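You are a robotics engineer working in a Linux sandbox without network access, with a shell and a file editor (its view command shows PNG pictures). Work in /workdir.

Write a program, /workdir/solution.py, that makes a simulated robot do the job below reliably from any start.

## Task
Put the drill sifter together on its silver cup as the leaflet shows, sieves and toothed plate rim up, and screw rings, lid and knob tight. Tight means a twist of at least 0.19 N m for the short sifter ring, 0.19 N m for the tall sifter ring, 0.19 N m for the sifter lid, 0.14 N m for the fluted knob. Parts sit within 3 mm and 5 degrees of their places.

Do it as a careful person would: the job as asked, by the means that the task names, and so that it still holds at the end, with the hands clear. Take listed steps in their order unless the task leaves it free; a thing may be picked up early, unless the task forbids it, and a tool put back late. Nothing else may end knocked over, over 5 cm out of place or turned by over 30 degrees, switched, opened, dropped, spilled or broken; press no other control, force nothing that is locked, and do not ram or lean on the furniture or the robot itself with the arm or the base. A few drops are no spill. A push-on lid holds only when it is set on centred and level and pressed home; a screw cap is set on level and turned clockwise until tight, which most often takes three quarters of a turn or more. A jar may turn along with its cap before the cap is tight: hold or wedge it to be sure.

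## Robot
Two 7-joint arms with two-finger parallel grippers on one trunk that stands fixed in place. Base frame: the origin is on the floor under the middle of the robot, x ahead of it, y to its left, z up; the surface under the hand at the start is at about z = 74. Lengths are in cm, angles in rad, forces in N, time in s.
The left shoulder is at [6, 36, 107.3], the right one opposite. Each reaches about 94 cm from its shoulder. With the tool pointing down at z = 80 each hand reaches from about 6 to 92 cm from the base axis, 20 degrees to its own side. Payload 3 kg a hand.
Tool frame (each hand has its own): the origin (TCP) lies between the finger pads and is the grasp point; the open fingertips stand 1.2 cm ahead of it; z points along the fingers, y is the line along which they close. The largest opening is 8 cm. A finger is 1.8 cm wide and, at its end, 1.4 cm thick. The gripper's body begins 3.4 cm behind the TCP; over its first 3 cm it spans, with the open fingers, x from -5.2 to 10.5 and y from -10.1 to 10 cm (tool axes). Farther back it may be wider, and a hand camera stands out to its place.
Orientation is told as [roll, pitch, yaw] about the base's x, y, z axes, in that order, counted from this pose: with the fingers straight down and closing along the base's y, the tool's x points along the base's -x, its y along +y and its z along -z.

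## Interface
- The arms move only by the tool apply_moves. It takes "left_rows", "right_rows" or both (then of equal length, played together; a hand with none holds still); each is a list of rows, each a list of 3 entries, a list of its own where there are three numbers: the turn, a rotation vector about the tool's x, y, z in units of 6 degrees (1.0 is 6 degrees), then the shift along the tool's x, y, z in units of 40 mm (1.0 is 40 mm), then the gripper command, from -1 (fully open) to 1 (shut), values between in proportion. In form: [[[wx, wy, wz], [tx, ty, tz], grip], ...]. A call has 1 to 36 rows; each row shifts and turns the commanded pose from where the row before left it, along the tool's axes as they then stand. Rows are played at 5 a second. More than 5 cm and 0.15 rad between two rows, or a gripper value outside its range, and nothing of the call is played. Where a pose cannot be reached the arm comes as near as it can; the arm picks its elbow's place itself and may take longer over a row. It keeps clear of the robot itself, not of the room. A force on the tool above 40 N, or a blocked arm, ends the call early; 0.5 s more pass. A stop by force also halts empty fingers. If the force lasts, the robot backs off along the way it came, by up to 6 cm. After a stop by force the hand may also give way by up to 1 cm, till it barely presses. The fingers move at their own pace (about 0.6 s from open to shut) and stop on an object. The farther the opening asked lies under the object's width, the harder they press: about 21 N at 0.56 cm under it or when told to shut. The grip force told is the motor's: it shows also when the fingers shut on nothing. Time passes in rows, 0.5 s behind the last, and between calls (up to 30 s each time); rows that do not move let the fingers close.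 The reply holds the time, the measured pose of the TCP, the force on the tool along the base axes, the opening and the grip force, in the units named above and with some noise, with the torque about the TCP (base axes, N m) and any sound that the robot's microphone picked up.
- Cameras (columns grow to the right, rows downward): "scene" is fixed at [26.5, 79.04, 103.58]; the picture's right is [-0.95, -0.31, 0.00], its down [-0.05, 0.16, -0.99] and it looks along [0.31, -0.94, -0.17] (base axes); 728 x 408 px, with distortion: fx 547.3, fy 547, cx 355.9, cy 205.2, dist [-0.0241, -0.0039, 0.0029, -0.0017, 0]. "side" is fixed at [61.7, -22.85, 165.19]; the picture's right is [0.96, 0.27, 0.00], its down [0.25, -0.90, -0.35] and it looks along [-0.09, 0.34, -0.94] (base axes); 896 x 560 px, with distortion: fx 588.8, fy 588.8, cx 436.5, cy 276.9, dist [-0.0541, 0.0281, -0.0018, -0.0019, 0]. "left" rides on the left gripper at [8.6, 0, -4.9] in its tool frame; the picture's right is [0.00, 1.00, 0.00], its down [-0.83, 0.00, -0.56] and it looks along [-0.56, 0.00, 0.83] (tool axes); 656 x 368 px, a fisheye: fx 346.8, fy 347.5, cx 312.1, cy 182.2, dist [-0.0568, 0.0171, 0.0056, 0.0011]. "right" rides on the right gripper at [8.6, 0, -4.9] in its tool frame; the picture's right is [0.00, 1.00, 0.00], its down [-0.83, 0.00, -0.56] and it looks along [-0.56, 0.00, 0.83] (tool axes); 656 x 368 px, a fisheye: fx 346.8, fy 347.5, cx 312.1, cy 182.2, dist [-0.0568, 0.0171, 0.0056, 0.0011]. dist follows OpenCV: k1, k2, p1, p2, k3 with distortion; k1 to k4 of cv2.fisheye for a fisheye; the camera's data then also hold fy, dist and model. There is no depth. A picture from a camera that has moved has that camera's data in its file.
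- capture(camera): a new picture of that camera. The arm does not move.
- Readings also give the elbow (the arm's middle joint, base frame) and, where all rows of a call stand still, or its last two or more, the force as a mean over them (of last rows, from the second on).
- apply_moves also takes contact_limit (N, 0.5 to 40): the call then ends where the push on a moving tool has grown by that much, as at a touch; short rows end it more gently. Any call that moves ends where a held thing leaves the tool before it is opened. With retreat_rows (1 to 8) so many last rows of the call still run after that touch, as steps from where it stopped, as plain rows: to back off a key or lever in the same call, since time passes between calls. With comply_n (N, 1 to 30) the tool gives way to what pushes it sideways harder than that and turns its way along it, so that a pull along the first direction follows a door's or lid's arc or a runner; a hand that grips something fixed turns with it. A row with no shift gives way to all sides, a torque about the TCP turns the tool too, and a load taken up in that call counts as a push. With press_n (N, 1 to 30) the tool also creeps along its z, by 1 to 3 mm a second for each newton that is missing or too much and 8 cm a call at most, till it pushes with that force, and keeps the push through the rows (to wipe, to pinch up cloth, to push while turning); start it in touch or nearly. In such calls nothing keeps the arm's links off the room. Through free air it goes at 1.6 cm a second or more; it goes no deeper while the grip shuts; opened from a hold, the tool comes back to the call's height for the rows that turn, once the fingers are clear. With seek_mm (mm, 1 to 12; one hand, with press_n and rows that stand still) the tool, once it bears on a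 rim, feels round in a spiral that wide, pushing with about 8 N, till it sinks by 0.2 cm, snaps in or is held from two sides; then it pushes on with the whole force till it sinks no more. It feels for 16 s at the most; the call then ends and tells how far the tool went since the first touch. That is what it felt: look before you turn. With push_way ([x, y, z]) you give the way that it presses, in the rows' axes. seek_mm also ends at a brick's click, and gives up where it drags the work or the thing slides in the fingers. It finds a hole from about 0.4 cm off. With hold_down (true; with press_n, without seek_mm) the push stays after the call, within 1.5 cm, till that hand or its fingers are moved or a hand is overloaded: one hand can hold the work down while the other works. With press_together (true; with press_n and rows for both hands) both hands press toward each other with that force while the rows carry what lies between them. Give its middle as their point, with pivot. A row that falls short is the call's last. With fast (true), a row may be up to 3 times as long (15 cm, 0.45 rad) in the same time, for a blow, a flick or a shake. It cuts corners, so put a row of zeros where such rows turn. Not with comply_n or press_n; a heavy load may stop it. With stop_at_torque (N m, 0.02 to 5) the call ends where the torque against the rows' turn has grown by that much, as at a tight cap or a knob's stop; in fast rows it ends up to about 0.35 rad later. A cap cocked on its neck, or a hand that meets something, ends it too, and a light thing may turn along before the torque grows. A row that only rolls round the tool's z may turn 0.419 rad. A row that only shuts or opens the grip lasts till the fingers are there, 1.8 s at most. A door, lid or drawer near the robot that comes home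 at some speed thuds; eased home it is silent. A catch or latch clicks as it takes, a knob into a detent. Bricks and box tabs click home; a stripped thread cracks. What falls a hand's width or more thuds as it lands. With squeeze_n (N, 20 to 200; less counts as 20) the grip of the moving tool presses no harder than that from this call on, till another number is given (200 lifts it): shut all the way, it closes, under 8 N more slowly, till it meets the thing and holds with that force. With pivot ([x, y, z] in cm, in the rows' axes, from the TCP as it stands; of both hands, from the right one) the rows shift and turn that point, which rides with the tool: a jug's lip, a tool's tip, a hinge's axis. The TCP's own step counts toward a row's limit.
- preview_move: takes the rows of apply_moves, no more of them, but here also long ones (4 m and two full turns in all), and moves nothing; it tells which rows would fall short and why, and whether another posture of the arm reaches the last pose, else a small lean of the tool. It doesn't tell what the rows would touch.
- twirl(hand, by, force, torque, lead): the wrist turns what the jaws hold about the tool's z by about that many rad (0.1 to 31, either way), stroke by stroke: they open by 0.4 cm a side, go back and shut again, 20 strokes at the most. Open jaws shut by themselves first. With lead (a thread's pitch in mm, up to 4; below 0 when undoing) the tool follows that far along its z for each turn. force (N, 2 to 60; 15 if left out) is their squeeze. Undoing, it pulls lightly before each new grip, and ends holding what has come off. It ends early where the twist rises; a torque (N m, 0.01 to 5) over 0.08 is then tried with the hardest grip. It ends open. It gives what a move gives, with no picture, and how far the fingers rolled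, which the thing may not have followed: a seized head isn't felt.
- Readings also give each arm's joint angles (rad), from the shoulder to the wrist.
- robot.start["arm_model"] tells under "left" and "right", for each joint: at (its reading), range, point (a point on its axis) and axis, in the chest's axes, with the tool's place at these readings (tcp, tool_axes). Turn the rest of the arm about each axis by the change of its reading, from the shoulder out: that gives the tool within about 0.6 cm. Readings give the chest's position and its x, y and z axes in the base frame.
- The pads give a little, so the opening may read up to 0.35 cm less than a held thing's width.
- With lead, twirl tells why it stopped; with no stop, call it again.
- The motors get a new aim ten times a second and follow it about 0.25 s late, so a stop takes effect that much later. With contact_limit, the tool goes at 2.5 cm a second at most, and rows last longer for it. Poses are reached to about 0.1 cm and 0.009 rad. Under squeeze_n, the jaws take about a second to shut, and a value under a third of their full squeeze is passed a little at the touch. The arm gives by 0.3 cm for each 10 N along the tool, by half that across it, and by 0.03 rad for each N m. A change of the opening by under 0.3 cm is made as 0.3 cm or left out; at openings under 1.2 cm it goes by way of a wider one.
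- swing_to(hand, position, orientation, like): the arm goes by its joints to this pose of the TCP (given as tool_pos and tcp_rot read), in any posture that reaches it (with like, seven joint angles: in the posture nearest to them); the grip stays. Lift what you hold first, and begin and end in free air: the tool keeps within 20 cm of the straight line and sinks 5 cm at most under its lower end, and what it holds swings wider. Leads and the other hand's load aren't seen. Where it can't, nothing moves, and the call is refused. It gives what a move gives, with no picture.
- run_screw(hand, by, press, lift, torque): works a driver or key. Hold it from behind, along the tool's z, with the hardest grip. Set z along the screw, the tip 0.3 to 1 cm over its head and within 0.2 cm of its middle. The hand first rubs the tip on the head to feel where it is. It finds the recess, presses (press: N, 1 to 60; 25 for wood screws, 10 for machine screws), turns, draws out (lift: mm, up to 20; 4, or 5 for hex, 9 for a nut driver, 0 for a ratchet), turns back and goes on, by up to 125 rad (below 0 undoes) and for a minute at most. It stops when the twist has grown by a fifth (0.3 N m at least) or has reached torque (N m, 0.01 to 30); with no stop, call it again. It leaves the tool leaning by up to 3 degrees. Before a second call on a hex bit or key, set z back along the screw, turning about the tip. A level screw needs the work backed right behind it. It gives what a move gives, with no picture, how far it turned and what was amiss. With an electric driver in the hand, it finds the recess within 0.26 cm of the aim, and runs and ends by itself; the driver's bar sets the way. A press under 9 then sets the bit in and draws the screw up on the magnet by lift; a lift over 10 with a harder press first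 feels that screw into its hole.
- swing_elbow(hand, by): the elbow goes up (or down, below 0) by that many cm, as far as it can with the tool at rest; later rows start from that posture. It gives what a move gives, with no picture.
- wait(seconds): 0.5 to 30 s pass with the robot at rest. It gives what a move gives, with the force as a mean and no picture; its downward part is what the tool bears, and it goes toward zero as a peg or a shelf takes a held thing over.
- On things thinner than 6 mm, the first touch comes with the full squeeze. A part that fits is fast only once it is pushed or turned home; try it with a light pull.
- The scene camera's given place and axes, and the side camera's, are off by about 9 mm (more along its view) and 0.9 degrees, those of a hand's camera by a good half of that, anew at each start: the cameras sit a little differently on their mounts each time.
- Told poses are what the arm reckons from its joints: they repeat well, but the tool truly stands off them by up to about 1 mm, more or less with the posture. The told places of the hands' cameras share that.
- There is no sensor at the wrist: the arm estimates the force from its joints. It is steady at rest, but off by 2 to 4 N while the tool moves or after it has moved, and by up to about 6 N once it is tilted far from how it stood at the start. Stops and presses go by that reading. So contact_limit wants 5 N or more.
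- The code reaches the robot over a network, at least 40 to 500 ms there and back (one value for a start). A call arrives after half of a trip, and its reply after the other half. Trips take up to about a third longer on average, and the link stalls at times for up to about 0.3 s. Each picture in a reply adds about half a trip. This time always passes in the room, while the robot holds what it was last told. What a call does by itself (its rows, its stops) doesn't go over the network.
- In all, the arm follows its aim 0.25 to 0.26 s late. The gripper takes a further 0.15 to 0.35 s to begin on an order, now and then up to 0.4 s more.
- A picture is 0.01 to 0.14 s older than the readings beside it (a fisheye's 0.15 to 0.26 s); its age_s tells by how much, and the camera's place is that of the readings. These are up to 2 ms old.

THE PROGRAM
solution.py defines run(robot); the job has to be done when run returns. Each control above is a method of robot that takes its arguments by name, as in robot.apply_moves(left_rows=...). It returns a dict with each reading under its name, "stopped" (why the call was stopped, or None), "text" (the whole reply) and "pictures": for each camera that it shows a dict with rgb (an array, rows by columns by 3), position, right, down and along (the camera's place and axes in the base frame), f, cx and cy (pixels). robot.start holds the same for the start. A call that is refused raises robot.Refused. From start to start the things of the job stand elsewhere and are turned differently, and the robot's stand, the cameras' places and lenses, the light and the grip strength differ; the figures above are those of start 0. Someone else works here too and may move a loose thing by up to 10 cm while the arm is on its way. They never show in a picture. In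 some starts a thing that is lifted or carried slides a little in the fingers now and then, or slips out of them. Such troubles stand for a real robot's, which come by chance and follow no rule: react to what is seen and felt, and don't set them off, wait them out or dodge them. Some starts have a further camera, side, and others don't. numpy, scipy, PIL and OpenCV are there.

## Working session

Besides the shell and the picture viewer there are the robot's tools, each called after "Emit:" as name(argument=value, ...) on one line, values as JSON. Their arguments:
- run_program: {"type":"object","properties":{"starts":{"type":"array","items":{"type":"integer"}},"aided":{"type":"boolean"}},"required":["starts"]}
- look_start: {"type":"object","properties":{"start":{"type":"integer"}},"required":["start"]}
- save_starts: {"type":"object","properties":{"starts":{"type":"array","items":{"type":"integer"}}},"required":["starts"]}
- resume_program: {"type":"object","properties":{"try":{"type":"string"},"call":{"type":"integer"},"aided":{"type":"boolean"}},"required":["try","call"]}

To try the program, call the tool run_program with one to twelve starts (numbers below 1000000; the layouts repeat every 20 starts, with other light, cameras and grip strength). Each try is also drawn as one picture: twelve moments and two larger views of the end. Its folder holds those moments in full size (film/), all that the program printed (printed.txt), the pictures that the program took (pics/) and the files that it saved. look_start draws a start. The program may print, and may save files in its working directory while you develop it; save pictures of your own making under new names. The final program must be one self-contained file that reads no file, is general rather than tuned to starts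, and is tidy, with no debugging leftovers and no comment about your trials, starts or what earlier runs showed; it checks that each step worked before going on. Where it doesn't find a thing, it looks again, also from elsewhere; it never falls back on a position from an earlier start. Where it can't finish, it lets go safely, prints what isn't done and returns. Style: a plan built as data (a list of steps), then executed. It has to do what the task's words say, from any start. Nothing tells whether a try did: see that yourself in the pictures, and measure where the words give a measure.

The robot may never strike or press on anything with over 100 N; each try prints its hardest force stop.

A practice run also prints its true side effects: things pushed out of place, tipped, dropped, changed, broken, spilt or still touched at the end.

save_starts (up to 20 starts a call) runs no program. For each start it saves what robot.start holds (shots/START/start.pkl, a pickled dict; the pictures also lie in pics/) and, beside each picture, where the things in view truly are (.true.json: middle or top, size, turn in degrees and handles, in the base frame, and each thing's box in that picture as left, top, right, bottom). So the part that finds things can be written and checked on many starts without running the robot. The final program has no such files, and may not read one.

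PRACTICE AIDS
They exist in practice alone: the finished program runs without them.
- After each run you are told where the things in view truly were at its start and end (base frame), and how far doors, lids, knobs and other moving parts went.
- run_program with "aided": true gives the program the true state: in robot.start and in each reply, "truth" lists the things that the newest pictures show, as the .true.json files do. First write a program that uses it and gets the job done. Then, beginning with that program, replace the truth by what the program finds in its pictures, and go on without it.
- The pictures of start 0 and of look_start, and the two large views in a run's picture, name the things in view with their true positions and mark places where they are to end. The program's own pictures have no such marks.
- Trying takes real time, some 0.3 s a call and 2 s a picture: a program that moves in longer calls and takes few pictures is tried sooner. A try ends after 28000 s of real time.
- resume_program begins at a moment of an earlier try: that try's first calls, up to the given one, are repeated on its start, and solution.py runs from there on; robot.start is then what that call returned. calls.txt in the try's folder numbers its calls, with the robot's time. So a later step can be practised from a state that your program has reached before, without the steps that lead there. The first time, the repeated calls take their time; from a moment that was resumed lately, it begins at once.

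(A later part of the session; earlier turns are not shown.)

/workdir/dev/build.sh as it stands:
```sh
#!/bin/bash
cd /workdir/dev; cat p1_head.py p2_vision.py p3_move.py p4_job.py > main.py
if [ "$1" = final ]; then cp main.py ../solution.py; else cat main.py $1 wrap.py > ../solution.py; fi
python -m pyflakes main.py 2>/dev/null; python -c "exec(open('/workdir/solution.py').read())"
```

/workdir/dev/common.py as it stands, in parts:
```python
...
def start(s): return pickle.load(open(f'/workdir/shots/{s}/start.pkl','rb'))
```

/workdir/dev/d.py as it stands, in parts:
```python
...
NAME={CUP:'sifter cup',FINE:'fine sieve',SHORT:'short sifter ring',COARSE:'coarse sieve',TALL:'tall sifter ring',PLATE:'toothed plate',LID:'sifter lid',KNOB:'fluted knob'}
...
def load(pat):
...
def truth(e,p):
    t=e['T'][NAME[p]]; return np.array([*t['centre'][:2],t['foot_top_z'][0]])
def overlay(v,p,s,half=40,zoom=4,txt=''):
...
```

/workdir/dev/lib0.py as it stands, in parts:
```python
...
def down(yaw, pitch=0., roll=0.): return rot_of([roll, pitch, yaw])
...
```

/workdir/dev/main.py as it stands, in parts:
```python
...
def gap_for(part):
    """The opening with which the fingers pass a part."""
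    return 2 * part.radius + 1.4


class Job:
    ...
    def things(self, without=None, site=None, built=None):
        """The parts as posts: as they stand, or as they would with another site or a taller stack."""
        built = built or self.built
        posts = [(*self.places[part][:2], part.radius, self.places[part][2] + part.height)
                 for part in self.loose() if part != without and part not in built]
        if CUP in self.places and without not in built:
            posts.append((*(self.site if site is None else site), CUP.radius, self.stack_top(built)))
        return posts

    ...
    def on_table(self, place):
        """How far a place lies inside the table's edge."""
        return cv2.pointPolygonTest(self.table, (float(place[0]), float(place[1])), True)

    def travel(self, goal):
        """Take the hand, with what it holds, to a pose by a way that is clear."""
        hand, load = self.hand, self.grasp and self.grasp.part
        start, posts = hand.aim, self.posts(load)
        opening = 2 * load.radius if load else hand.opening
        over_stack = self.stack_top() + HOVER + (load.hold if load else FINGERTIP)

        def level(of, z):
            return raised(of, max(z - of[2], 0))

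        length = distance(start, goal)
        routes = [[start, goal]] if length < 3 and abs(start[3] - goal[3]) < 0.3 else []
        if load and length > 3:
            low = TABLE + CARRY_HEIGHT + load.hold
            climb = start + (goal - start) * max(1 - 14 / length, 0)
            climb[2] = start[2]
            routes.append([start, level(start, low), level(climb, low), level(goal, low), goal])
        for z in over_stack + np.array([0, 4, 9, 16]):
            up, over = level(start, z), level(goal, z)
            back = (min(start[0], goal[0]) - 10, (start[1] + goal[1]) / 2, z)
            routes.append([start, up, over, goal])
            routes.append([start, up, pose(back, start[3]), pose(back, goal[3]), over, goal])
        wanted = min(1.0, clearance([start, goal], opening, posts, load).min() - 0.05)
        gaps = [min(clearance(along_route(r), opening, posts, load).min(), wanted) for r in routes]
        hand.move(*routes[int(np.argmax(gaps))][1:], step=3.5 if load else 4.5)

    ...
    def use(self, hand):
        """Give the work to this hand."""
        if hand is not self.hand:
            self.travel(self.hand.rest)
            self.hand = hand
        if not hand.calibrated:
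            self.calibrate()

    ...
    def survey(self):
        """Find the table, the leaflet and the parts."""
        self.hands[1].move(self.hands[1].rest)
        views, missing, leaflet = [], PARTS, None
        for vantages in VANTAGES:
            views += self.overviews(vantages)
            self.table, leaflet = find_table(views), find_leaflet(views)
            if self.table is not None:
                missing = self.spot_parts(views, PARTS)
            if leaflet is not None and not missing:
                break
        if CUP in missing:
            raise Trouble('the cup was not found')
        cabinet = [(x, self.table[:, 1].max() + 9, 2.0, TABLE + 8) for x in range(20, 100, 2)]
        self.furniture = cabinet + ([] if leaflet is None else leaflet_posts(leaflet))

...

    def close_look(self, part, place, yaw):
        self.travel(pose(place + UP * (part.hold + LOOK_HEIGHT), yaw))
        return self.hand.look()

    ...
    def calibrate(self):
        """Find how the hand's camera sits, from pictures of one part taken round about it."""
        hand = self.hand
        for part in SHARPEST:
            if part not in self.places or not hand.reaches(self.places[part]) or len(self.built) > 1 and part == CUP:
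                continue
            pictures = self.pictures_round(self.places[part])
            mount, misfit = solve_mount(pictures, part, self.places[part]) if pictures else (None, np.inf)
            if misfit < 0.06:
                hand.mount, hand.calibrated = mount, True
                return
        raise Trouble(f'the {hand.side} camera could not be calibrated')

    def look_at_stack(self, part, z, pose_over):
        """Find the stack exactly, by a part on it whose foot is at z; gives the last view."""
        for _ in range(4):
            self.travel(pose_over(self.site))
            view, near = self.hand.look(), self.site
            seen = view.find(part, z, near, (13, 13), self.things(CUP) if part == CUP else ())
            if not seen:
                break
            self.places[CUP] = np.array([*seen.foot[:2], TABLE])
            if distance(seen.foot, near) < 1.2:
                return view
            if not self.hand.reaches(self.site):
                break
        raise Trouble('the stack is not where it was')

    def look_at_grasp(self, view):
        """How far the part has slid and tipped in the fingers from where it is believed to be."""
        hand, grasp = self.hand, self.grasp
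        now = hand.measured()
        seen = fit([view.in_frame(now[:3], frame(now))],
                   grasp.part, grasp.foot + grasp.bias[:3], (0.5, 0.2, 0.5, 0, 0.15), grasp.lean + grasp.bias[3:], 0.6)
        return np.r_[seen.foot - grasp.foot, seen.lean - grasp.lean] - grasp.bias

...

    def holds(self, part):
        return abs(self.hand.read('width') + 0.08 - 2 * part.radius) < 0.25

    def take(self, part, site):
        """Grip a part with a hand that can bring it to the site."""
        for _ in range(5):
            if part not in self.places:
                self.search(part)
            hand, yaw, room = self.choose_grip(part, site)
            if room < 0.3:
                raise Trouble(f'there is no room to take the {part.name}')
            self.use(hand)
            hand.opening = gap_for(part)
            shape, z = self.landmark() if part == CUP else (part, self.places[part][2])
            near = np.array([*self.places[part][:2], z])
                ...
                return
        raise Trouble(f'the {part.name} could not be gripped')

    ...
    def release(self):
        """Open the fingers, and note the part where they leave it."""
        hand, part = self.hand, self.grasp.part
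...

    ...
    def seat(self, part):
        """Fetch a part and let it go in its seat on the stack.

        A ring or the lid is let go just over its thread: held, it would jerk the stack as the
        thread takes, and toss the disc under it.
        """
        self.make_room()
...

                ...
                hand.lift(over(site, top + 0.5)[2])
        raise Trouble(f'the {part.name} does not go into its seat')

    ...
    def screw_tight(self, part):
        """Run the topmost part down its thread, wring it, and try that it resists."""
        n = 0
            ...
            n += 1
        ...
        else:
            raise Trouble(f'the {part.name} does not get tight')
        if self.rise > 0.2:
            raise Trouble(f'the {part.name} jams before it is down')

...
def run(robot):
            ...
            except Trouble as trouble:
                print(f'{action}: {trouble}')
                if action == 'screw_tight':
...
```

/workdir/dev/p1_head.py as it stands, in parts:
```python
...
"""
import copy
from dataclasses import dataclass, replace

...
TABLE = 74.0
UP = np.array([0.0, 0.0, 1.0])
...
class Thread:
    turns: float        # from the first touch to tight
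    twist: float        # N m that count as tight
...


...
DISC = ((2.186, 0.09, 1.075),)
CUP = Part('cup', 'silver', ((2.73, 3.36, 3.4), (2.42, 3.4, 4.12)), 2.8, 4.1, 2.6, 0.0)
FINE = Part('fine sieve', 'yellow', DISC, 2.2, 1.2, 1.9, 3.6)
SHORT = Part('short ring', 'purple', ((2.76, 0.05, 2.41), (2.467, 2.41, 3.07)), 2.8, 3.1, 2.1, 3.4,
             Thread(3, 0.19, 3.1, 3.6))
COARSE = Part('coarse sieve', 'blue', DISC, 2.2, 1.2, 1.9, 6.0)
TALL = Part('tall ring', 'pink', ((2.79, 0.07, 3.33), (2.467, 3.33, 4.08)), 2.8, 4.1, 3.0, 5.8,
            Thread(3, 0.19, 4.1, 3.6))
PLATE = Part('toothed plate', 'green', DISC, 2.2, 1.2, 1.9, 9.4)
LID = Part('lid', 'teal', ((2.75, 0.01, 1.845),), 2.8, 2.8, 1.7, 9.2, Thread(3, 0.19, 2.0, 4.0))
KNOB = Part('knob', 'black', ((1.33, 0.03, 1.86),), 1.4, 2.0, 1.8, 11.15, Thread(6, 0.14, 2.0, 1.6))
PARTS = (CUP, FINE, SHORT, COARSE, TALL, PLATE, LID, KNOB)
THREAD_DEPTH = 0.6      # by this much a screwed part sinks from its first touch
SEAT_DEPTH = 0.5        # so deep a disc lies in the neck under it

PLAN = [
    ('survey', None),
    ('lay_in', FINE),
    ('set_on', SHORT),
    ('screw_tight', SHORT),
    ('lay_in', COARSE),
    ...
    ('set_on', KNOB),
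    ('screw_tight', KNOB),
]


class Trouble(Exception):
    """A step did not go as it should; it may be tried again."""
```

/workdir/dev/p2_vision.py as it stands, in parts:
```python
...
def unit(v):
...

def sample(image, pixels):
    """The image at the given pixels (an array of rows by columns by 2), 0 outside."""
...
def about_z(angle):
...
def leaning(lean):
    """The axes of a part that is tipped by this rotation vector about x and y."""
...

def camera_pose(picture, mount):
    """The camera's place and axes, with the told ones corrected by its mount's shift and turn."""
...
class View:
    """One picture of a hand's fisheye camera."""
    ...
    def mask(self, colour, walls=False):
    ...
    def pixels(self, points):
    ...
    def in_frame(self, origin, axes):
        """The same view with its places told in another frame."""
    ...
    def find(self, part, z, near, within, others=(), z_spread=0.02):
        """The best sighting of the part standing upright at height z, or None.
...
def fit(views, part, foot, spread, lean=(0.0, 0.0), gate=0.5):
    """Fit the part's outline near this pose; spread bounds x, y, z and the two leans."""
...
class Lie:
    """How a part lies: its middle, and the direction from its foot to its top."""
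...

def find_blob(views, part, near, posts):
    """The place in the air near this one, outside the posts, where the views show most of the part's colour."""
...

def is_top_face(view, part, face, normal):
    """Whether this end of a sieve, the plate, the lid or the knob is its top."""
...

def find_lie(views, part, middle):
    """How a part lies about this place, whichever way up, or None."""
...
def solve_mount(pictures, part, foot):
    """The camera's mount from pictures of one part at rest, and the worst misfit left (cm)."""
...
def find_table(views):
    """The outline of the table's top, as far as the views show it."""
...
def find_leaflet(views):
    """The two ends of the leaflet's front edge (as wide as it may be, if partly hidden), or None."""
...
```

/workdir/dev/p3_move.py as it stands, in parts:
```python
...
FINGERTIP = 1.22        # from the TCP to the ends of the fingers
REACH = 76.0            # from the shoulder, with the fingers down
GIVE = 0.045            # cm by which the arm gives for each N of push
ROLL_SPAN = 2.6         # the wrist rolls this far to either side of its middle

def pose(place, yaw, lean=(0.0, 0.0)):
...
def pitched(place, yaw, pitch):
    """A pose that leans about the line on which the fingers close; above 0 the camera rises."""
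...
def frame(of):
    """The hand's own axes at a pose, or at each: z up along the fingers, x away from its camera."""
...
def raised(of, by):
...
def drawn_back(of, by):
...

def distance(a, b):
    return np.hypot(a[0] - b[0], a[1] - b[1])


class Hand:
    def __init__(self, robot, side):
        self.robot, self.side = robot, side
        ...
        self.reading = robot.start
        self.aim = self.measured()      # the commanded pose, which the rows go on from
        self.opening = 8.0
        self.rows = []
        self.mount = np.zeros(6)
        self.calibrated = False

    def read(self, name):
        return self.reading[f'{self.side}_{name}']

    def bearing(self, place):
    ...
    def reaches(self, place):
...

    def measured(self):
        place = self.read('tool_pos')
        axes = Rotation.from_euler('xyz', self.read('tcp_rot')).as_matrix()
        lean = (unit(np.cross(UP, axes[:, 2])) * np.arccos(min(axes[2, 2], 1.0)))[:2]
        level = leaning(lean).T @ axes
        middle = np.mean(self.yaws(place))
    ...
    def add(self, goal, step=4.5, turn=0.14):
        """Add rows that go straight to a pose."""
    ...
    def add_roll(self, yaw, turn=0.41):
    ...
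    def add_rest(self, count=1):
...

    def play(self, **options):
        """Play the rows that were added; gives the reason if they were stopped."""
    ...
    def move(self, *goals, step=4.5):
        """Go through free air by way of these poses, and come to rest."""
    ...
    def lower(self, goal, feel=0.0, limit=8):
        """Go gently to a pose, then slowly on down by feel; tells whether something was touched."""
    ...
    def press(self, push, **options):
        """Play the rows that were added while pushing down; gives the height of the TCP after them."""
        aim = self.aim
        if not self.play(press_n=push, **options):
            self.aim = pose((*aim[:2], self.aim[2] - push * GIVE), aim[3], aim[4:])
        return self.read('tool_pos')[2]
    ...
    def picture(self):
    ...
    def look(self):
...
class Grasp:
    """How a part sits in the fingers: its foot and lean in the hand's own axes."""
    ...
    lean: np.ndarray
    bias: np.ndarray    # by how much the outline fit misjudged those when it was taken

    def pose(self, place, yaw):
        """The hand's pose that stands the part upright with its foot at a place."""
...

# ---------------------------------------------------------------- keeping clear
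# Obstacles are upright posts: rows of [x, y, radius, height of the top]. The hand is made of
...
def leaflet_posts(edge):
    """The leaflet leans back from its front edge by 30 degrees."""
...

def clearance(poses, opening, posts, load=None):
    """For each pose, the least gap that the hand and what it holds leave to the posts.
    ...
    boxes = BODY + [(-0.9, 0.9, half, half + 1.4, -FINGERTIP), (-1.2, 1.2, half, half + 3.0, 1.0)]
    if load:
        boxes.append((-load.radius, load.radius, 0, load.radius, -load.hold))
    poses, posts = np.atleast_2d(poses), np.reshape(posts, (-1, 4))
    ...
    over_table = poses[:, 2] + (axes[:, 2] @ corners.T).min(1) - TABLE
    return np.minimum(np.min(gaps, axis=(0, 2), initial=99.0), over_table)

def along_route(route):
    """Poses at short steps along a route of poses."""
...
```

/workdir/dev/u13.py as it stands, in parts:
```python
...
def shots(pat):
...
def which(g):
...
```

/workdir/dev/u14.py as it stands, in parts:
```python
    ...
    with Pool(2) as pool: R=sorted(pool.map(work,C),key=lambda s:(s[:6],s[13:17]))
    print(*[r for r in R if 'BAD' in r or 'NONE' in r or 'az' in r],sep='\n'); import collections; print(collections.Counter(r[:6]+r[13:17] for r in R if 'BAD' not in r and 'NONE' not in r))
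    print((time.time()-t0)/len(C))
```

View /workdir/view/a.png

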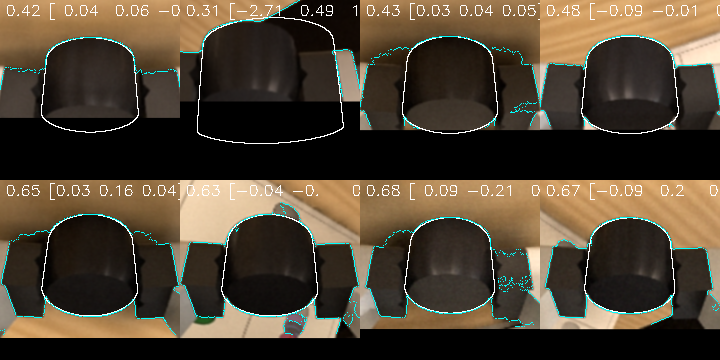

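```bash
cd /workdir/dev; cat > p4_job.py <<'E'


# ---------------------------------------------------------------- the job

LOOK_HEIGHT = 5.0       # over the grip, for a close look
CARRY_HEIGHT = 5.5      # of a carried part over the table: it clears the loose parts
PEEK_HEIGHT = 8.0       # of a carried part over the stack, for the camera to see past it
HOVER = 1.5             # the least gap over the stack
RUN_PUSH, TIGHT_PUSH = 22, 29   # the push holds the cup on the table against the twist
TWIST_MARGIN = 0.02
SLIDE_NOISE = (0.25, np.inf, 0.17, np.inf, 0.08)    # a smaller change of foot or lean is no slide
PECKS = [(0, 0), (0.17, 0), (-0.17, 0), (0, 0.17), (0, -0.17)]
SEARCH_ORDER = (SHORT, LID, COARSE, FINE, PLATE, TALL, CUP, KNOB)   # the least mistakable first
SHARPEST = (PLATE, COARSE, LID, TALL, SHORT, FINE, KNOB)            # the best outline first
VANTAGES = [  # x, y toward the hand's own side, z, pitch
    [(46, 20, 108, 0.33), (50, 20, 108, 0.0), (50, -12, 108, 0.0), (46, -12, 108, 0.33)],
    [(38, 4, 106, 0.35), (55, 4, 105, 0.25), (55, 32, 105, 0.25), (38, 32, 106, 0.35)],
    [(44, -22, 112, 0.15), (60, -8, 108, 0.35), (62, 18, 108, 0.35)],
]


def in_seat(part):
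    """A part as it shows on the stack, where the neck hides the lower part of a disc."""
    radius, _, top = part.outline[0]
    return part if part.thread or part == CUP else replace(part, outline=((radius, 0.3, top),))


def gap_for(part):
    """The opening with which the fingers pass a part."""
    return 2 * part.radius + 1.4


class Room:
    """What is known of the table and the things on it, and where that leaves room for the hands."""

    def __init__(self, robot):
        self.hands = [Hand(robot, 'left'), Hand(robot, 'right')]
        self.hand = self.hands[0]       # the one at work; the other rests
        self.grasp = None
        self.table = None
        self.furniture = []
        self.places = {}                # of the cup and the loose parts
        self.upset = set()              # the loose parts that may not stand upright
        self.built = [CUP]              # the stack, from the bottom up
        self.tight = set()
        self.rise = 0.0                 # of the topmost screwed part over its tight height

    @property
    def idle(self):
        return self.hands[self.hand is self.hands[0]]

    @property
    def site(self):
        return self.places[CUP][:2]

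    def stack_top(self, built=None):
        top = (built or self.built)[-1]
        return TABLE + top.seat + top.height

    def landmark(self):
        """The part by which the stack is found, as it shows, and the height of its foot."""
        top = LID if self.built[-1] == KNOB else self.built[-1]
        return in_seat(top), TABLE + top.seat + (self.rise if top.thread and top not in self.tight else 0)

    def hold(self, part):
        """The height at which a part is gripped; the stack hangs by its topmost ring."""
        if part != CUP:
            return part.hold
        return max(ring.seat + ring.hold for ring in self.built if ring.radius == CUP.radius)

    def loose(self):
        return [part for part in self.places if part not in self.built]

    def things(self, without=None, site=None, built=None):
        """The parts as posts: as they stand, or as they would with another site or a taller stack."""
        built, posts = built or self.built, []
        for part in self.loose():
            x, y, z = self.places[part]
            if part != without and part not in built:
                posts.append((x, y, part.radius + 1, z + 2 * part.radius) if part in self.upset
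                             else (x, y, part.radius, z + part.height))
        if CUP in self.places and without != CUP:
            posts.append((*(self.site if site is None else site[:2]), CUP.radius, self.stack_top(built)))
        return posts

    def posts(self, without=None, site=None, built=None):
        return self.furniture + self.things(without, site, built)

    def on_table(self, place):
        """How far a place lies inside the table's edge."""
        return cv2.pointPolygonTest(self.table, (float(place[0]), float(place[1])), True)

    def table_grid(self, step, margin):
        grid = np.mgrid[24:90:step, -44:50:step].reshape(2, -1).T
        return np.array([(*spot, TABLE) for spot in grid if self.on_table(spot) > margin])

    def open_spots(self, part, near):
        """Spots for a part, the best first: apart from the rest, in both hands' reach and near by."""
        spots, posts = self.table_grid(2, 6), np.array(self.posts(part))
        spacing = np.minimum(distance(spots[:, None], posts).min(1), 13)
        stretch = np.maximum(np.max([distance(spots, hand.shoulder) for hand in self.hands], axis=0), 70)
        return spots[np.argsort(0.5 * stretch + 0.08 * distance(spots, near) - spacing)]

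    def routes(self, start, goal):
        """Ways from one pose to another, the most wanted first."""
        def level(of, z):
            return raised(of, max(z - of[2], 0))

        length, depth = distance(start, goal), self.grasp.depth if self.grasp else FINGERTIP
        routes = [[start, goal]] if length < 3 and np.linalg.norm((goal - start)[3:]) < 0.3 else []
        if self.grasp and length > 3:
            low, climb = TABLE + CARRY_HEIGHT + depth, max(1 - 14 / length, 0.2)
            across, things = unit(np.cross(UP, (goal - start)[:3])), np.reshape(self.things(self.grasp.part), (-1, 4))
            carries = []
            for aside in (0, -4, 4, -8, 8, -12, 12):
                vias = [start + (goal - start) * share + pose(across * aside, 0) for share in (0.2, climb)]
                route = [start, level(start, low), *(raised(via, low - via[2]) for via in vias), level(goal, low), goal]
                overhead = np.maximum(7 - distance(along_route(route[1:])[:, None], things[:-1]), 0).sum()
                if aside == 0 or all(self.on_table(via) > 6 and self.hand.reaches(via) for via in vias):
                    carries.append((overhead + 0.5 * abs(aside), route))
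            routes += [route for _, route in sorted(carries, key=lambda carry: carry[0])]
        for z in self.stack_top() + HOVER + depth + np.array([0, 4, 9, 16]):
            up, over = level(start, z), level(goal, z)
            back = (min(start[0], goal[0]) - 10, (start[1] + goal[1]) / 2, z)
            routes.append([start, up, over, goal])
            routes.append([start, up, pose(back, start[3]), pose(back, goal[3]), over, goal])
        return routes

    def travel(self, goal):
        """Take the hand, with what it holds, to a pose by a way that is clear."""
        hand, grasp = self.hand, self.grasp
        posts = self.posts(grasp and grasp.part)
        opening = 2 * grasp.part.radius if grasp else hand.opening
        routes = self.routes(hand.aim, goal)
        wanted = min(1.0, clearance([hand.aim, goal], opening, posts, grasp).min() - 0.05)
        gaps = [min(clearance(along_route(route), opening, posts, grasp).min(), wanted) for route in routes]
        hand.move(*routes[int(np.argmax(gaps))][1:], step=3.5 if grasp else 4.5)

    def upright_grip(self, part, site, built=None):
        """The room, hand and yaw with which a part is best taken and brought to the site."""
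        place, posts = self.places[part], self.posts(part, site, built)
        choices = [(-np.inf, -9.0, None, 0.0)]
        for hand in self.hands:
            if hand.reaches(place) and hand.reaches(site):
                yaws = np.linspace(*hand.yaws(place), 53)
                rooms = clearance([pose(place + UP * self.hold(part), yaw) for yaw in yaws], gap_for(part), posts)
                best = np.argmax(np.minimum(rooms, 2.0) - 0.3 * np.abs(yaws - hand.bearing(site)))
                stretch = max(distance(place, hand.shoulder), distance(site, hand.shoulder), 70)
                appeal = min(rooms[best], 1.5) + 0.4 * (hand is self.hand) - 0.1 * stretch
                choices.append((appeal, rooms[best], hand, yaws[best]))
        return max(choices, key=lambda choice: choice[0])[1:]

    def leaning_grip(self, part, lie):
        """The room, hand and pose with which a part is best gripped as it lies, to stand it up."""
        axis = lie.axis if lie.axis[2] > -0.6 else -lie.axis
        back = max((part.hold - part.height / 2) * abs(axis[2]), 0.3)
        choices = [(-np.inf, -9.0, None, None)]
        for hand in (hand for hand in self.hands if hand.reaches(lie.middle)):
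            grips = np.array([drawn_back(pitched(lie.middle, yaw, pitch), back)
                              for yaw in np.linspace(*hand.yaws(lie.middle), 53)
                              for pitch in np.linspace(-0.45, 0.45, 7)])
            x, y, z = (axis @ frame(grips)).T
            tilt = np.arctan2(x, z)
            rooms = clearance(grips, gap_for(part), self.posts(part))
            appeal = (4 * np.minimum(rooms, 0.8) - 2 * np.abs(tilt + np.clip(-tilt, *PITCHES)) - 0.5 * np.abs(tilt)
                      - 20 * np.maximum(np.abs(y) - 0.06, 0) - 2 * np.linalg.norm(grips[:, 4:], axis=1) ** 2
                      - 0.05 * np.abs(grips[:, 3] - hand.bearing(lie.middle)) + 0.1 * (hand is self.hand)
                      - 0.1 * max(distance(lie.middle, hand.shoulder), 68))
            best = np.argmax(appeal)
            choices.append((appeal[best], rooms[best], hand, grips[best]))
        return max(choices, key=lambda choice: choice[0])[1:]

    def resting_pose(self, spots):
        """The pose that stands what is held on one of these spots, as upright as the table allows."""
        hand, grasp = self.hand, self.grasp
        tilt = np.arctan2(grasp.axis[0], grasp.axis[2])
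        wanted = -tilt if abs(tilt) < 2.2 else np.pi * np.sign(tilt) - tilt
        pitch = next((pitch for pitch in np.linspace(np.clip(wanted, *PITCHES), 0, 12)
                      if clearance(grasp.resting(UP * TABLE, 0, pitch), 8, [])[0] > 0.5), 0)
        poses = []
        for spot in [spot for spot in spots if hand.reaches(spot)][:30]:
            if abs(pitch) > 0.3:        # the wrist leans best across the arm
                yaws = hand.bearing(spot) - hand.sign * np.pi / 2 + np.array([0, 0.3, -0.3])
            else:
                yaws = sorted(np.linspace(*hand.yaws(spot), 27), key=lambda yaw: abs(yaw - hand.aim[3]))
            poses += [grasp.resting(spot, yaw, pitch) for yaw in yaws]
        rooms = clearance(poses, gap_for(grasp.part), self.posts(grasp.part), table=False)
        return poses[int(np.argmax(np.minimum(rooms, 1.5)))]

    def lack_at(self, site, ahead):
        """By how much the room falls short with the stack at this site, now or also for the parts ahead."""
        spin = [pose((*site[:2], self.stack_top() + FINGERTIP), yaw) for yaw in np.linspace(-np.pi, np.pi, 32)]
        rooms = [clearance(spin, 7, self.posts(CUP)).min(), self.on_table(site) - 3.5,
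                 REACH - min(distance(site, hand.shoulder) for hand in self.hands)]
        rooms += [self.upright_grip(PARTS[i], site, PARTS[:i])[0] for i in range(len(self.built), len(PARTS))
                  if ahead and PARTS[i] in self.places]
        return np.maximum((1.0 if ahead else 0.4) - np.array(rooms), 0).sum()


class Eyes(Room):
    """Finding things with the hands' cameras."""

    def use(self, hand):
        """Give the work to this hand."""
        if hand is not self.hand:
            self.travel(self.hand.rest)
            self.hand = hand
        if not hand.calibrated:
            self.calibrate()

    def reach_for(self, place):
        """Give the work to a hand that reaches this place well."""
        self.use(min(self.hands, key=lambda hand: max(distance(place, hand.shoulder), 72) - (hand is self.hand)))

    def spot_parts(self, views):
        """The places of the stack and of the loose parts that these views show standing upright."""
        low, high = np.maximum(self.table.min(0) - 2, -44), self.table.max(0) + 2
        places, posts = {}, []
        for part in (part for part in SEARCH_ORDER if part not in self.built[1:]):
            shape, z = self.landmark() if part == CUP else (part, TABLE)
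            found = [view.find(shape, z, (low + high) / 2, (high - low) / 2, posts) for view in views]
            found = [(seen.match - 0.004 * distance(seen.foot, view.origin), *seen.foot[:2])
                     for seen, view in zip(found, views) if seen and self.on_table(seen.foot) > -1.5]
            if found:
                places[part] = np.array([*max(found)[1:], TABLE])
                posts.append((*places[part][:2], part.radius, z + shape.height))
        return places

    def look_over(self):
        """Look over the table, from more sides where something is missing; tells whether the stack shows."""
        views, places = [], {}
        wanted = [CUP] + [part for part in PARTS[len(self.built):] if part not in self.upset or part not in self.places]
        for vantages in VANTAGES:
            for x, y, z, pitch in vantages:
                self.travel(pitched((x, y * self.hand.sign, z), 0, pitch))
                views.append(self.hand.look())
            if not self.furniture:
                self.table, leaflet = find_table(views), find_leaflet(views)
                if self.table is None or leaflet is None:
                    continue
                cabinet = [(x, self.table[:, 1].max() + 9, 2.0, TABLE + 8) for x in range(20, 100, 2)]
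                self.furniture = cabinet + leaflet_posts(leaflet)
            places = self.spot_parts(views)
            if all(part in places for part in wanted):
                break
        if not self.furniture:
            raise Trouble('the table and the leaflet were not found')
        self.places.update(places)
        for part in (part for part in wanted[1:] if part not in places):
            self.upset.add(part)
            self.places[part] = find_blob(views, part, self.table_grid(0.6, 0), self.posts(part))
        return CUP in places

    def pictures_round(self, foot):
        """Pictures of a place from as many sides as there is room for, and the yaws they span."""
        hand, posts, poses = self.hand, self.posts(), []
        low, high = hand.yaws(foot)
        for turn, aside, height in ((0, 0, 16), (-1.2, 0, 8), (0, -5, 8), (0, 5, 8), (1.2, 0, 8)):
            wanted = np.clip(hand.bearing(foot) / 2 + turn, low, high)
            options = [pose(foot + about_z(yaw) @ (-back, aside, height + lift), yaw)
                       for lift, back in ((0, 0), (3, 0), (7, 0), (5, 4), (9, 8), (13, 0))
                       for yaw in np.linspace(wanted, wanted - turn * 0.5, 4)]
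            poses += [p for p in options if hand.reaches(p) and clearance(p, 8, posts)[0] > 1.5][:1]
        pictures = []
        for goal in poses:
            self.travel(goal)
            pictures.append(hand.picture())
        return pictures, np.ptp([p[3] for p in poses] or [0])

    def calibrate(self):
        """Find how the hand's camera sits, from pictures of one part taken round about it."""
        hand = self.hand
        parts = [part for part in SHARPEST if part in self.loose() and part not in self.upset]
        parts = [part for part in parts if hand.reaches(self.places[part])]
        for part in sorted(parts, key=lambda part: self.cramped(self.places[part])):
            pictures, span = self.pictures_round(self.places[part])
            if len(pictures) >= 4 and span > 1.3:
                mount, misfit = solve_mount(pictures, part, self.places[part])
                if misfit < 0.06:
                    hand.mount, hand.calibrated = mount, True
                    return
        raise Trouble(f'the {hand.side} camera could not be calibrated')

    def cramped(self, place):
        """Whether the leaflet keeps the hand from turning over this place."""
        return clearance([pose(place + UP * 11, yaw) for yaw in (-1, 0, 1)], 8, self.furniture).min() < 1.5

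    def examine(self, part):
        """Find how a part lies, whichever way that is."""
        for _ in range(3):
            near = self.places[part]
            self.reach_for(near)
            views = [View(picture, self.hand.mount) for picture in self.pictures_round(near)[0]]
            if len(views) < 2:
                break
            spots = self.table_grid(0.5, 0)
            self.places[part] = find_blob(views, part, spots[distance(spots, near) < 15], self.posts(part))
            if distance(self.places[part], near) < 3.5:
                lie = find_lie(views, part, self.places[part] + UP * part.height / 2)
                if lie:
                    return lie
                break
        del self.places[part]
        raise Trouble(f'the {part.name} is not where it was')

    def look_at_stack(self, pose_over):
        """Find the stack exactly, from the pose that is wanted over it; gives the last view."""
        shape, z = self.landmark()
        for _ in range(4):
            self.travel(pose_over(self.site))
            view, near = self.hand.look(), self.site
            seen = view.find(shape, z, near, (13, 13), self.things(CUP) if shape == CUP else ())
            if not seen:
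                break
            self.places[CUP] = np.array([*seen.foot[:2], TABLE])
            if distance(seen.foot, near) < 1.2:
                return view
            if not self.hand.reaches(self.site) or self.lack_at(self.site, ahead=False) > 1:
                break
        raise Trouble('the stack is not where it was')

    def look_at_grasp(self, view):
        """How far the part has slid and tipped in the fingers from where it is believed to be."""
        now, grasp = self.hand.measured(), self.grasp
        seen = fit([view.in_frame(now[:3], frame(now))], grasp.part, grasp.foot + grasp.bias[:3],
                   (0.5, 0.2, 0.5, 0, 0.15), grasp.lean + grasp.bias[3:], gate=0.6)
        return np.r_[seen.foot - grasp.foot, seen.lean - grasp.lean] - grasp.bias

    def follow_slide(self, view):
        """Allow for a slide of the part in the fingers (the knob does not show against the pads)."""
        grasp = self.grasp
        if not self.hand.holds(grasp.part):
            raise Trouble(f'the {grasp.part.name} has slipped')
        if grasp.part != KNOB:
            change = self.look_at_grasp(view)
            slid = np.abs(change) > SLIDE_NOISE
            slid[0] |= slid[4]
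            grasp.foot, grasp.lean = grasp.foot + (change * slid)[:3], grasp.lean + (change * slid)[3:]


class Handling(Eyes):
    """Taking things, standing them up and putting them down."""

    def close_fingers(self, part, grip, foot, lean):
        """Go down to the grip and shut the fingers on a part that has this foot and lean."""
        hand = self.hand
        if hand.lower(grip, limit=8 + 10 * np.linalg.norm(grip[4:])):
            raise Trouble(f'something is in the way to the {part.name}')
        hand.grip(0)
        if not hand.holds(part):
            hand.grip(gap_for(part))
            raise Trouble(f'the {part.name} could not be gripped')
        now = hand.measured()
        axis = leaning(lean)[:, 2] @ frame(now)
        self.grasp = Grasp(part, (foot - now[:3]) @ frame(now) * (1, 0, 1), np.array([0, np.arctan2(*axis[::2])]))

    def take(self, part, site):
        """Grip a part that stands upright, with a hand that can bring it to the site."""
        for _ in range(4):
            room, hand, yaw = self.upright_grip(part, site)
            if room < 0.3 and part == CUP:
                break
            if room < 0.3:
                self.shift(part, Lie(self.places[part] + UP * part.height / 2, UP))
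                continue
            self.use(hand)
            hand.opening = gap_for(part)
            shape, z = self.landmark() if part == CUP else (part, TABLE)
            near = self.places[part]
            self.travel(pose(near + UP * (self.hold(part) + LOOK_HEIGHT), yaw))
            view = hand.look()
            seen = view.find(shape, z, near[:2], (13, 13), self.things(part) if shape in (CUP, KNOB) else ())
            if not seen:
                raise Trouble(f'the {part.name} is not where it was')
            self.places[part] = foot = np.array([*seen.foot[:2], TABLE])
            if distance(foot, near) < 1.5:
                if part != CUP and part not in self.examined and not looks_upright(view, part, seen):
                    self.upset.add(part)
                    raise Trouble(f'the {part.name} may not stand upright')
                self.close_fingers(part, pose(foot + UP * self.hold(part), yaw), foot, (0, 0))
                return
        raise Trouble(f'there is no room to take the {part.name}')

    def gauge_grasp(self):
        """Note how the part shows in the fingers, and so where the camera sees their middle."""
        hand, grasp = self.hand, self.grasp
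        grasp.bias = self.look_at_grasp(hand.look())
        if grasp.part != KNOB or not hand.middles:
            hand.middles.append(np.clip(grasp.bias[1], -0.25, 0.25))
        grasp.foot[1] = np.median(hand.middles)
        grasp.bias[1] -= grasp.foot[1]

    def release(self):
        """Open the fingers, and note the part where they leave it."""
        hand, grasp = self.hand, self.grasp
        now = hand.measured()
        self.places[grasp.part] = now[:3] + frame(now) @ grasp.middle - UP * grasp.part.height / 2
        self.grasp = None
        hand.grip(gap_for(grasp.part))

    def set_down(self, spots):
        """Put what is held on the first of these spots that has room."""
        hand, part = self.hand, self.grasp.part
        goal = self.resting_pose(spots)
        self.travel(raised(goal, CARRY_HEIGHT))
        hand.lower(raised(goal, 0.8), feel=1.4, limit=8 + 6 * np.linalg.norm(goal[4:]))
        self.release()
        self.places[part][2] = TABLE
        hand.move(drawn_back(hand.aim, LOOK_HEIGHT))

    def turn_over(self):
        """Pass a part that is held upside down to the other hand, which faces this one."""
        giver, taker, part = self.hand, self.idle, self.grasp.part
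        middle = np.array([max(48, self.table[:, 0].min() + 9), 0, 102])

        def beside(hand):
            return pose(middle + (0, 12 * hand.sign, 0), -np.pi / 4)

        def facing(hand):
            return drawn_back(pose(middle, -np.pi / 4, (-hand.sign * np.pi / 2, 0)), part.hold - part.height / 2)

        self.travel(beside(giver))
        giver.move(facing(giver))
        try:
            taker.opening = 8.0
            taker.move(drawn_back(facing(taker), 8))
            if not taker.lower(facing(taker), limit=14):
                taker.grip(0)
            if not taker.holds(part):
                raise Trouble(f'the {part.name} could not be passed on')
            self.hand, self.grasp = taker, Grasp(part, -UP * part.hold, np.zeros(2))
        finally:
            self.idle.grip(8.0)
            self.idle.move(drawn_back(self.idle.aim, 8), self.idle.rest)
            self.hand.move(beside(self.hand))

    def shift(self, part, lie):
        """Grip a part as it lies, and stand it on an open spot, as upright as one move can."""
        room, hand, grip = self.leaning_grip(part, lie)
        if room < 0.05:
            if not self.make_room(ahead=True):
                raise Trouble(f'there is no room to take the {part.name}')
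            return
        self.use(hand)
        hand.opening = gap_for(part)
        self.travel(drawn_back(grip, LOOK_HEIGHT))
        foot, lean = lie.middle - lie.axis * part.height / 2, lean_of(lie.axis)
        seen = fit([hand.look()], part, foot, (1, 1, 0.05, 0, 0), lean, gate=0.9)
        if seen.cover < 0.4 or distance(seen.foot, foot) > 1.8:
            raise Trouble(f'the {part.name} is not where it was')
        self.close_fingers(part, grip + pose(seen.foot - foot, 0), seen.foot, lean)
        hand.move(drawn_back(hand.aim, 3))
        if self.grasp.axis[2] < -0.95:
            self.turn_over()
        self.set_down(self.open_spots(part, lie.middle))

    def stand_up(self, part):
        """See to it that a part stands upright; tells whether it does so in its seat on the stack."""
        for _ in range(6):
            if part not in self.upset:
                return False
            lie = self.examine(part)
            self.places[part] = foot = lie.middle - UP * part.height / 2
            tilt, height = np.linalg.norm(lean_of(lie.axis)), foot[2] - TABLE
            alone = all(distance(foot, self.places[other]) > 2 for other in self.loose() if other != part)
            if tilt < 0.1 and height < 0.5:
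                foot[2] = TABLE
                self.upset.remove(part)
                self.examined.add(part)
            elif alone and tilt < (0.2 if part.thread else 0.1) and -0.5 < height - part.seat < (1.3 if part.thread else 0.5):
                return True
            else:
                self.shift(part, lie)
        raise Trouble(f'the {part.name} could not be stood up')

    def make_room(self, ahead):
        """Move the stack if that gives room that is lacking; tells whether it was moved."""
        lack = self.lack_at(self.site, ahead)
        if lack == 0:
            return False
        spots = [spot for spot in self.open_spots(CUP, self.site)
                 if any(hand.reaches(spot) and hand.reaches(self.site) for hand in self.hands)][:80]
        lacks = [self.lack_at(spot, ahead=True) for spot in spots]
        if not spots or self.lack_at(spots[np.argmin(lacks)], ahead) > lack - 0.15:
            return False
        self.take(CUP, spots[np.argmin(lacks)])
        self.set_down([spots[np.argmin(lacks)]])
        return True

    def let_go(self):
        """After a trouble: lift the hand, and put down what it still holds."""
        hand, part = self.hand, self.grasp and self.grasp.part
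        hand.rows, hand.aim = [], hand.measured()
        hand.add(drawn_back(hand.aim, 4), step=1.5)
        hand.play(guarded=False)
        if part and part != CUP:
            self.upset.add(part)
        if part and hand.holds(part):
            self.set_down(self.open_spots(part, hand.aim))
        elif part:
            self.release()
            over_stack = part != CUP and distance(self.places[part], self.site) < 7
            self.places[part][2] = self.stack_top() if over_stack else TABLE


class Job(Handling):
    """The steps of the plan."""

    def __init__(self, robot):
        super().__init__(robot)
        self.examined = set()           # the loose parts that were found upright from several sides
        self.turned = {}                # how far each part was turned since it was set on

    def is_done(self, action, part):
        if action == 'survey':
            return CUP in self.places and all(hand.calibrated for hand in self.hands)
        return part in (self.tight if action == 'screw_tight' else self.built)

    def survey(self, _):
        """Find the table, the leaflet and the parts, and how the hands' cameras sit."""
        self.idle.move(self.idle.rest)
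        if not self.look_over():
            raise Trouble('the cup was not found')
        self.use(self.hand)
        self.use(self.idle)

    def seat(self, part):
        """Fetch a part and let it go in its seat on the stack.

        A ring or the lid is let go just over its thread: held, it would jerk the stack as the
        thread takes, and toss the disc under it.
        """
        self.make_room(ahead=len(self.built) == 1)
        self.take(part, self.site)
        self.gauge_grasp()
        hand, top = self.hand, self.stack_top()
        bottom = TABLE + part.seat + (THREAD_DEPTH if part.thread else 0)
        over_disc = self.built[-1].outline == DISC

        def over(site, z):
            return self.grasp.upright((*site, z), hand.bearing(self.site))

        def seated():
            now = hand.measured()
            height = (now[:3] + frame(now) @ self.grasp.foot)[2] - bottom
            return height < 0.58 if over_disc else height < 0.15 and hand.reading['stopped'] is not None

        for _ in range(2):
            self.follow_slide(self.look_at_stack(lambda site: over(site, top + PEEK_HEIGHT)))
            hand.lower(over(self.site, top + HOVER))
            for offset in PECKS if over_disc else PECKS[:1]:
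                site = self.site + about_z(hand.bearing(self.site))[:2, :2] @ offset
                hand.add(over(site, top + 0.5), step=0.5)
                touched = hand.lower(over(site, top + 0.2), top + 0.2 - bottom + (-0.35 if over_disc else 0.5), limit=6)
                if touched and not over_disc and not seated():
                    hand.add_rest(3)
                    hand.play(press_n=6, seek_mm=4)
                if seated():
                    self.release()
                    self.turned[part] = 0.0
                    return
                hand.lift(over(site, top + 0.5)[2])
        raise Trouble(f'the {part.name} does not go into its seat')

    def sits(self, part):
        """Whether the part that was just let go sits level on the stack."""
        hand, z = self.hand, TABLE + part.seat + (THREAD_DEPTH if part.thread else 0)
        hand.move(raised(hand.aim, LOOK_HEIGHT))
        view = hand.look()
        seen = view.find(in_seat(part), z, self.places[part][:2], (8, 8) if part != KNOB else (2, 2))
        if not seen:
            return False
        self.places[part][:2] = seen.foot[:2]
        seen = fit([view], in_seat(part), seen.foot, (0.5, 0.5, 0.3, 0.1, 0.1))
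        return seen.cover > 0.55 and abs(seen.foot[2] - z) < 0.5 and np.linalg.norm(seen.lean) < 0.12

    def put_on(self, part):
        """Lay a disc into the neck of the stack, or set a part on the start of its thread."""
        if not self.stand_up(part):
            self.seat(part)
            if not self.sits(part):
                self.upset.add(part)
                if not self.stand_up(part):
                    raise Trouble(f'the {part.name} did not stay in its seat')
        self.places[CUP][:2] = self.places.pop(part)[:2]
        self.upset.discard(part)
        self.built.append(part)
        if part.thread:
            self.rise = THREAD_DEPTH * max(1 - self.turned.setdefault(part, 0.0) / part.thread.length, 0)

    def screw_tight(self, part):
        """Run the topmost part down its thread, wring it, and try that it resists."""
        self.make_room(ahead=False)
        self.reach_for(self.site)
        twist = part.thread.twist + TWIST_MARGIN
        for _ in range(12):
            left = part.thread.length - self.turned[part]
            if left > 0.5:
                self.stroke(part, RUN_PUSH, min(left, 2 * ROLL_SPAN), stop_at_torque=0.25)
        wrung = False
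        for _ in range(16):
            resists = self.stroke(part, TIGHT_PUSH, 1.0, stop_at_torque=max(twist, 0.21)) < 0.5
            resists = resists and 'torque' in self.hand.stop
            if resists and wrung:
                break
            wrung = resists and self.stroke(part, TIGHT_PUSH, 1.0) > 0.8
        else:
            raise Trouble(f'the {part.name} does not get tight')
        if self.rise > 0.2:
            raise Trouble(f'the {part.name} jams before it is down')
        self.tight.add(part)

    def stroke(self, part, push, angle, **options):
        """Press the fingertips on the part and turn clockwise; gives how far they turned."""
        hand, thread = self.hand, part.thread
        face = TABLE + part.seat + self.rise + thread.face + FINGERTIP
        low, high = hand.yaws(self.site)
        yaw = np.clip(hand.bearing(self.site) + angle / 2, low + angle, high)
        if distance(hand.aim, self.site) < 1.5 and hand.aim[2] > face + 2:
            hand.opening = thread.spread
            hand.add_roll(yaw)
            hand.play()
        self.look_at_stack(lambda site: pose((*site, face + 2.5), yaw))
        if hand.opening != thread.spread:
            hand.grip(thread.spread)
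        hand.add(pose((*self.site, face + 0.5), yaw), step=0.5)
        hand.add(raised(hand.aim, -0.5 - 0.02 * push), step=0.3)
        aim = hand.aim
        if not hand.play(contact_limit=push):
            hand.aim = aim
        inward = unit(hand.shoulder - self.site) * SPREAD * push
        hand.add(hand.aim + pose((*inward, 0), 0), step=SPREAD * push / 2)
        hand.add_roll(yaw - angle, 0.3 if push == RUN_PUSH else 0.1)
        sunk = face - hand.press(push, **options)
        turned = yaw - hand.aim[3]
        hand.lift(face + 2.5)
        hand.play()
        if abs(sunk) > 0.6:
            self.doubt_top()
            raise Trouble(f'the {part.name} is not on its thread')
        self.rise -= sunk
        self.turned[part] += turned
        return turned

    def doubt_top(self):
        """Count the topmost part as loose again, so that it is examined before the job goes on."""
        part = self.built.pop()
        self.places[part] = self.places[CUP] + UP * part.seat
        self.upset.add(part)

    def recover(self):
        """After a trouble: let go, and look how things stand now."""
        self.let_go()
        if self.furniture and not self.look_over() and len(self.built) > 1:
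            covered = self.upset & set(PARTS[len(self.built):][:1])
            if self.built[-1] not in self.tight and not covered:
                self.doubt_top()


def run(robot):
    job = Job(robot)
    troubles = collections.Counter()
    undone, troubled = PLAN, False
    while undone and troubles[undone[0]] < TRIES:
        action, part = step = undone[0]
        try:
            if troubled:
                job.recover()
            else:
                getattr(job, action)(part)
            troubled = False
        except (Trouble, robot.Refused) as trouble:
            print(f'{action}: {trouble}')
            troubles[step] += 1
            troubled = True
        undone = [step for step in PLAN if not job.is_done(*step)]
    try:
        job.let_go()
        job.travel(job.hand.rest)
    except (Trouble, robot.Refused) as trouble:
        print(f'withdraw: {trouble}')
    for action, part in undone:
        print('not done:', action, part.name if part else '')
E
python - <<'E'
s=open('p1_head.py').read()
s=s.replace("import copy\nfrom dataclasses import dataclass, replace","import collections\nimport copy\nfrom dataclasses import dataclass, field, replace")
s=s.replace("    turns: float        # from the first touch to tight","    length: float       # the turn from the first touch to tight")
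s=s.replace("Thread(3,","Thread(3 * TURN,").replace("Thread(6,","Thread(6 * TURN,").replace("UP = np","TURN = 2 * np.pi\nUP = np")
s=s.replace("'lay_in'","'put_on'").replace("'set_on'","'put_on'").replace("SEAT_DEPTH = 0.5        # so deep a disc lies in the neck under it\n","")
s=s.replace("    ('screw_tight', KNOB),\n]\n","    ('screw_tight', KNOB),\n]\nTRIES = 8               # for each step\n")
open('p1_head.py','w').write(s)

s=open('p2_vision.py').read()
a=s.index('def find_blob'); b=s.index('def is_top_face')
s=s[:a]+'''def find_blob(views, part, spots, posts):
    """The place over one of these spots, outside the posts, where the views show most of the part's colour."""
    cells = spots[:, None] + np.arange(0.5, 14, 0.5)[:, None] * UP
    score = np.zeros(cells.shape[:2])
    for view in views:
        size = round(2 * part.radius * view.focal[0] / np.linalg.norm(spots.mean(0) - view.origin))
        seen = view.mask(part.colour)
        score += sample(cv2.blur(seen, (size, size)) - cv2.blur(seen, (2 * size, 2 * size)), view.pixels(cells))
    for post in posts:
        score[np.ix_(distance(spots, post) < post[2], cells[0, :, 2] < post[3])] = 0
    return cells[np.unravel_index(score.argmax(), score.shape)] - UP * part.height / 2


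'''+s[b:]
s=s.replace('''def find_lie(''','''def looks_upright(view, part, seen):
    """Whether one close view bears out that a part stands the right way up."""
    face = seen.foot + UP * part.outline[-1][2]
    return seen.cover > 0.7 and (len(part.outline) > 1 or is_top_face(view, part, face, UP))


def find_lie(''')
s=s.replace('''def camera_pose(''','''def lean_of(axis):
    """The rotation vector about x and y that tips the upright to this direction."""
    return (unit(np.cross(UP, axis)) * np.arccos(np.clip(axis[2], -1, 1)))[:2]


def camera_pose(''')
s=s.replace('''def sample(''','''def distance(a, b):
    """How far apart two places are, seen from above; either may be an array of places."""
    return np.linalg.norm(np.asarray(a)[..., :2] - np.asarray(b)[..., :2], axis=-1)


def sample(''',1)
open('p2_vision.py','w').write(s)

s=open('p3_move.py').read()
s=s.replace('''def distance(a, b):
    return np.hypot(a[0] - b[0], a[1] - b[1])


''','')
s=s.replace("        lean = (unit(np.cross(UP, axes[:, 2])) * np.arccos(min(axes[2, 2], 1.0)))[:2]\n","        lean = lean_of(axes[:, 2])\n")
s=s.replace("ROLL_SPAN = 2.6 ","SPREAD = 0.009          # cm by which it reaches out farther under each N\nPITCHES = (-0.45, 0.95)     # so far the hand may lean to put something down\nROLL_SPAN = 2.6 ")
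s=s.replace("        self.calibrated = False\n","        self.calibrated = False\n        self.middles = []               # where its camera saw the middle between the fingers\n        self.stop = ''                  # why the last push was stopped\n")
s=s.replace('''    def measured(self):''','''    def holds(self, part):
        return abs(self.read('width') + 0.08 - 2 * part.radius) < 0.25

    def measured(self):''')
s=s.replace("def play(self, **options):","def play(self, guarded=True, **options):")
s=s.replace('''        self.aim = self.measured()
        return self.reading['stopped']
''','''        self.aim = self.measured()
        if guarded and 'left the tool' in (self.reading['stopped'] or ''):
            raise Trouble(f'what the {self.side} hand held has slipped out')
        return self.reading['stopped']
''')
s=s.replace('''        if not self.play(press_n=push, **options):
''','''        self.stop = self.play(press_n=push, **options) or ''
        if not self.stop:
''')
a=s.index("    bias: np.ndarray    # by"); b=s.index("# ---------------------------------------------------------------- keeping clear")
s=s[:a]+'''    bias: np.ndarray = field(default_factory=lambda: np.zeros(5))   # of the outline fit, in those

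    @property
    def axis(self):
        return leaning(self.lean)[:, 2]

    @property
    def middle(self):
        return self.foot + self.axis * self.part.height / 2

    @property
    def depth(self):
        """How far it hangs under the TCP, with the fingers down."""
        return TABLE + 100 - self.resting(UP * (TABLE + 100), 0, 0)[2] if False else self.resting(np.zeros(3), 0, 0)[2]

    def upright(self, place, yaw):
        """The hand's pose that stands the part upright with its foot at a place."""
        goal = pitched(place, yaw, -self.lean[1])
        goal[:3] -= frame(goal) @ self.foot
        return goal

    def resting(self, spot, yaw, pitch):
        """The hand's pose, at this yaw and pitch, in which the part just touches a spot from above."""
        goal = pitched(spot, yaw, pitch)
        axis = frame(goal) @ self.axis
        goal[:3] -= frame(goal) @ self.middle
        return raised(goal, self.part.height / 2 * abs(axis[2]) + self.part.radius * np.hypot(*axis[:2]))


'''.replace("TABLE + 100 - self.resting(UP * (TABLE + 100), 0, 0)[2] if False else ","")+s[b:]
s=s.replace("def clearance(poses, opening, posts, load=None):","def clearance(poses, opening, posts, grasp=None, table=True):")
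s=s.replace('''    if load:
        boxes.append((-load.radius, load.radius, 0, load.radius, -load.hold))''','''    if grasp:
        boxes.append((-grasp.part.radius, grasp.part.radius, 0, grasp.part.radius, -grasp.depth))''')
s=s.replace("initial=99.0), over_table)","initial=99.0), over_table if table else np.inf)")
open('p3_move.py','w').write(s)
E
cat > u18.py <<'E'
from d import *
import collections
from u13 import shots,which
res=collections.defaultdict(list)
for name,L in load('02[2359]_*'):
    for e in L:
        if e['kind']=='pic' and e['at'][-2:]==['take','close_look']:
            p=min(PARTS[1:],key=lambda p:distance(e['tool'],e['T'][NAME[p]]['centre'])); t=e['T'][NAME[p]]
            if distance(e['tool'],t['centre'])>1.5 or t['foot_top_z'][0]>74.2 or t['tilt']: continue
            v=view(e); s=v.find(p,74,t['centre'][:2],(3,3)); res[p.name].append((s.cover,looks_upright(v,p,s)))
for k,a in res.items(): a=np.array(a); print(k,len(a),'cover min',np.sort(a[:,0])[:3].round(2),'upright',int(a[:,1].sum()))
for name,g in shots('029_*'):
    p=which(g); t=g[-1]['T'][NAME[p]]; v=view(g[1]); s=v.find(p,74,t['centre'][:2],(3,3)); print(p.name[:5],t['tilt'],s and (round(float(s.cover),2),bool(looks_upright(v,p,s))),end=' | ')
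E
./build.sh; python u18.py
```

```text
Traceback (most recent call last):
  File "/workdir/dev/u18.py", line 10, in <module>
    v=view(e); s=v.find(p,74,t['centre'][:2],(3,3)); res[p.name].append((s.cover,looks_upright(v,p,s)))
                                                                         ^^^^^^^
AttributeError: 'NoneType' object has no attribute 'cover'
```

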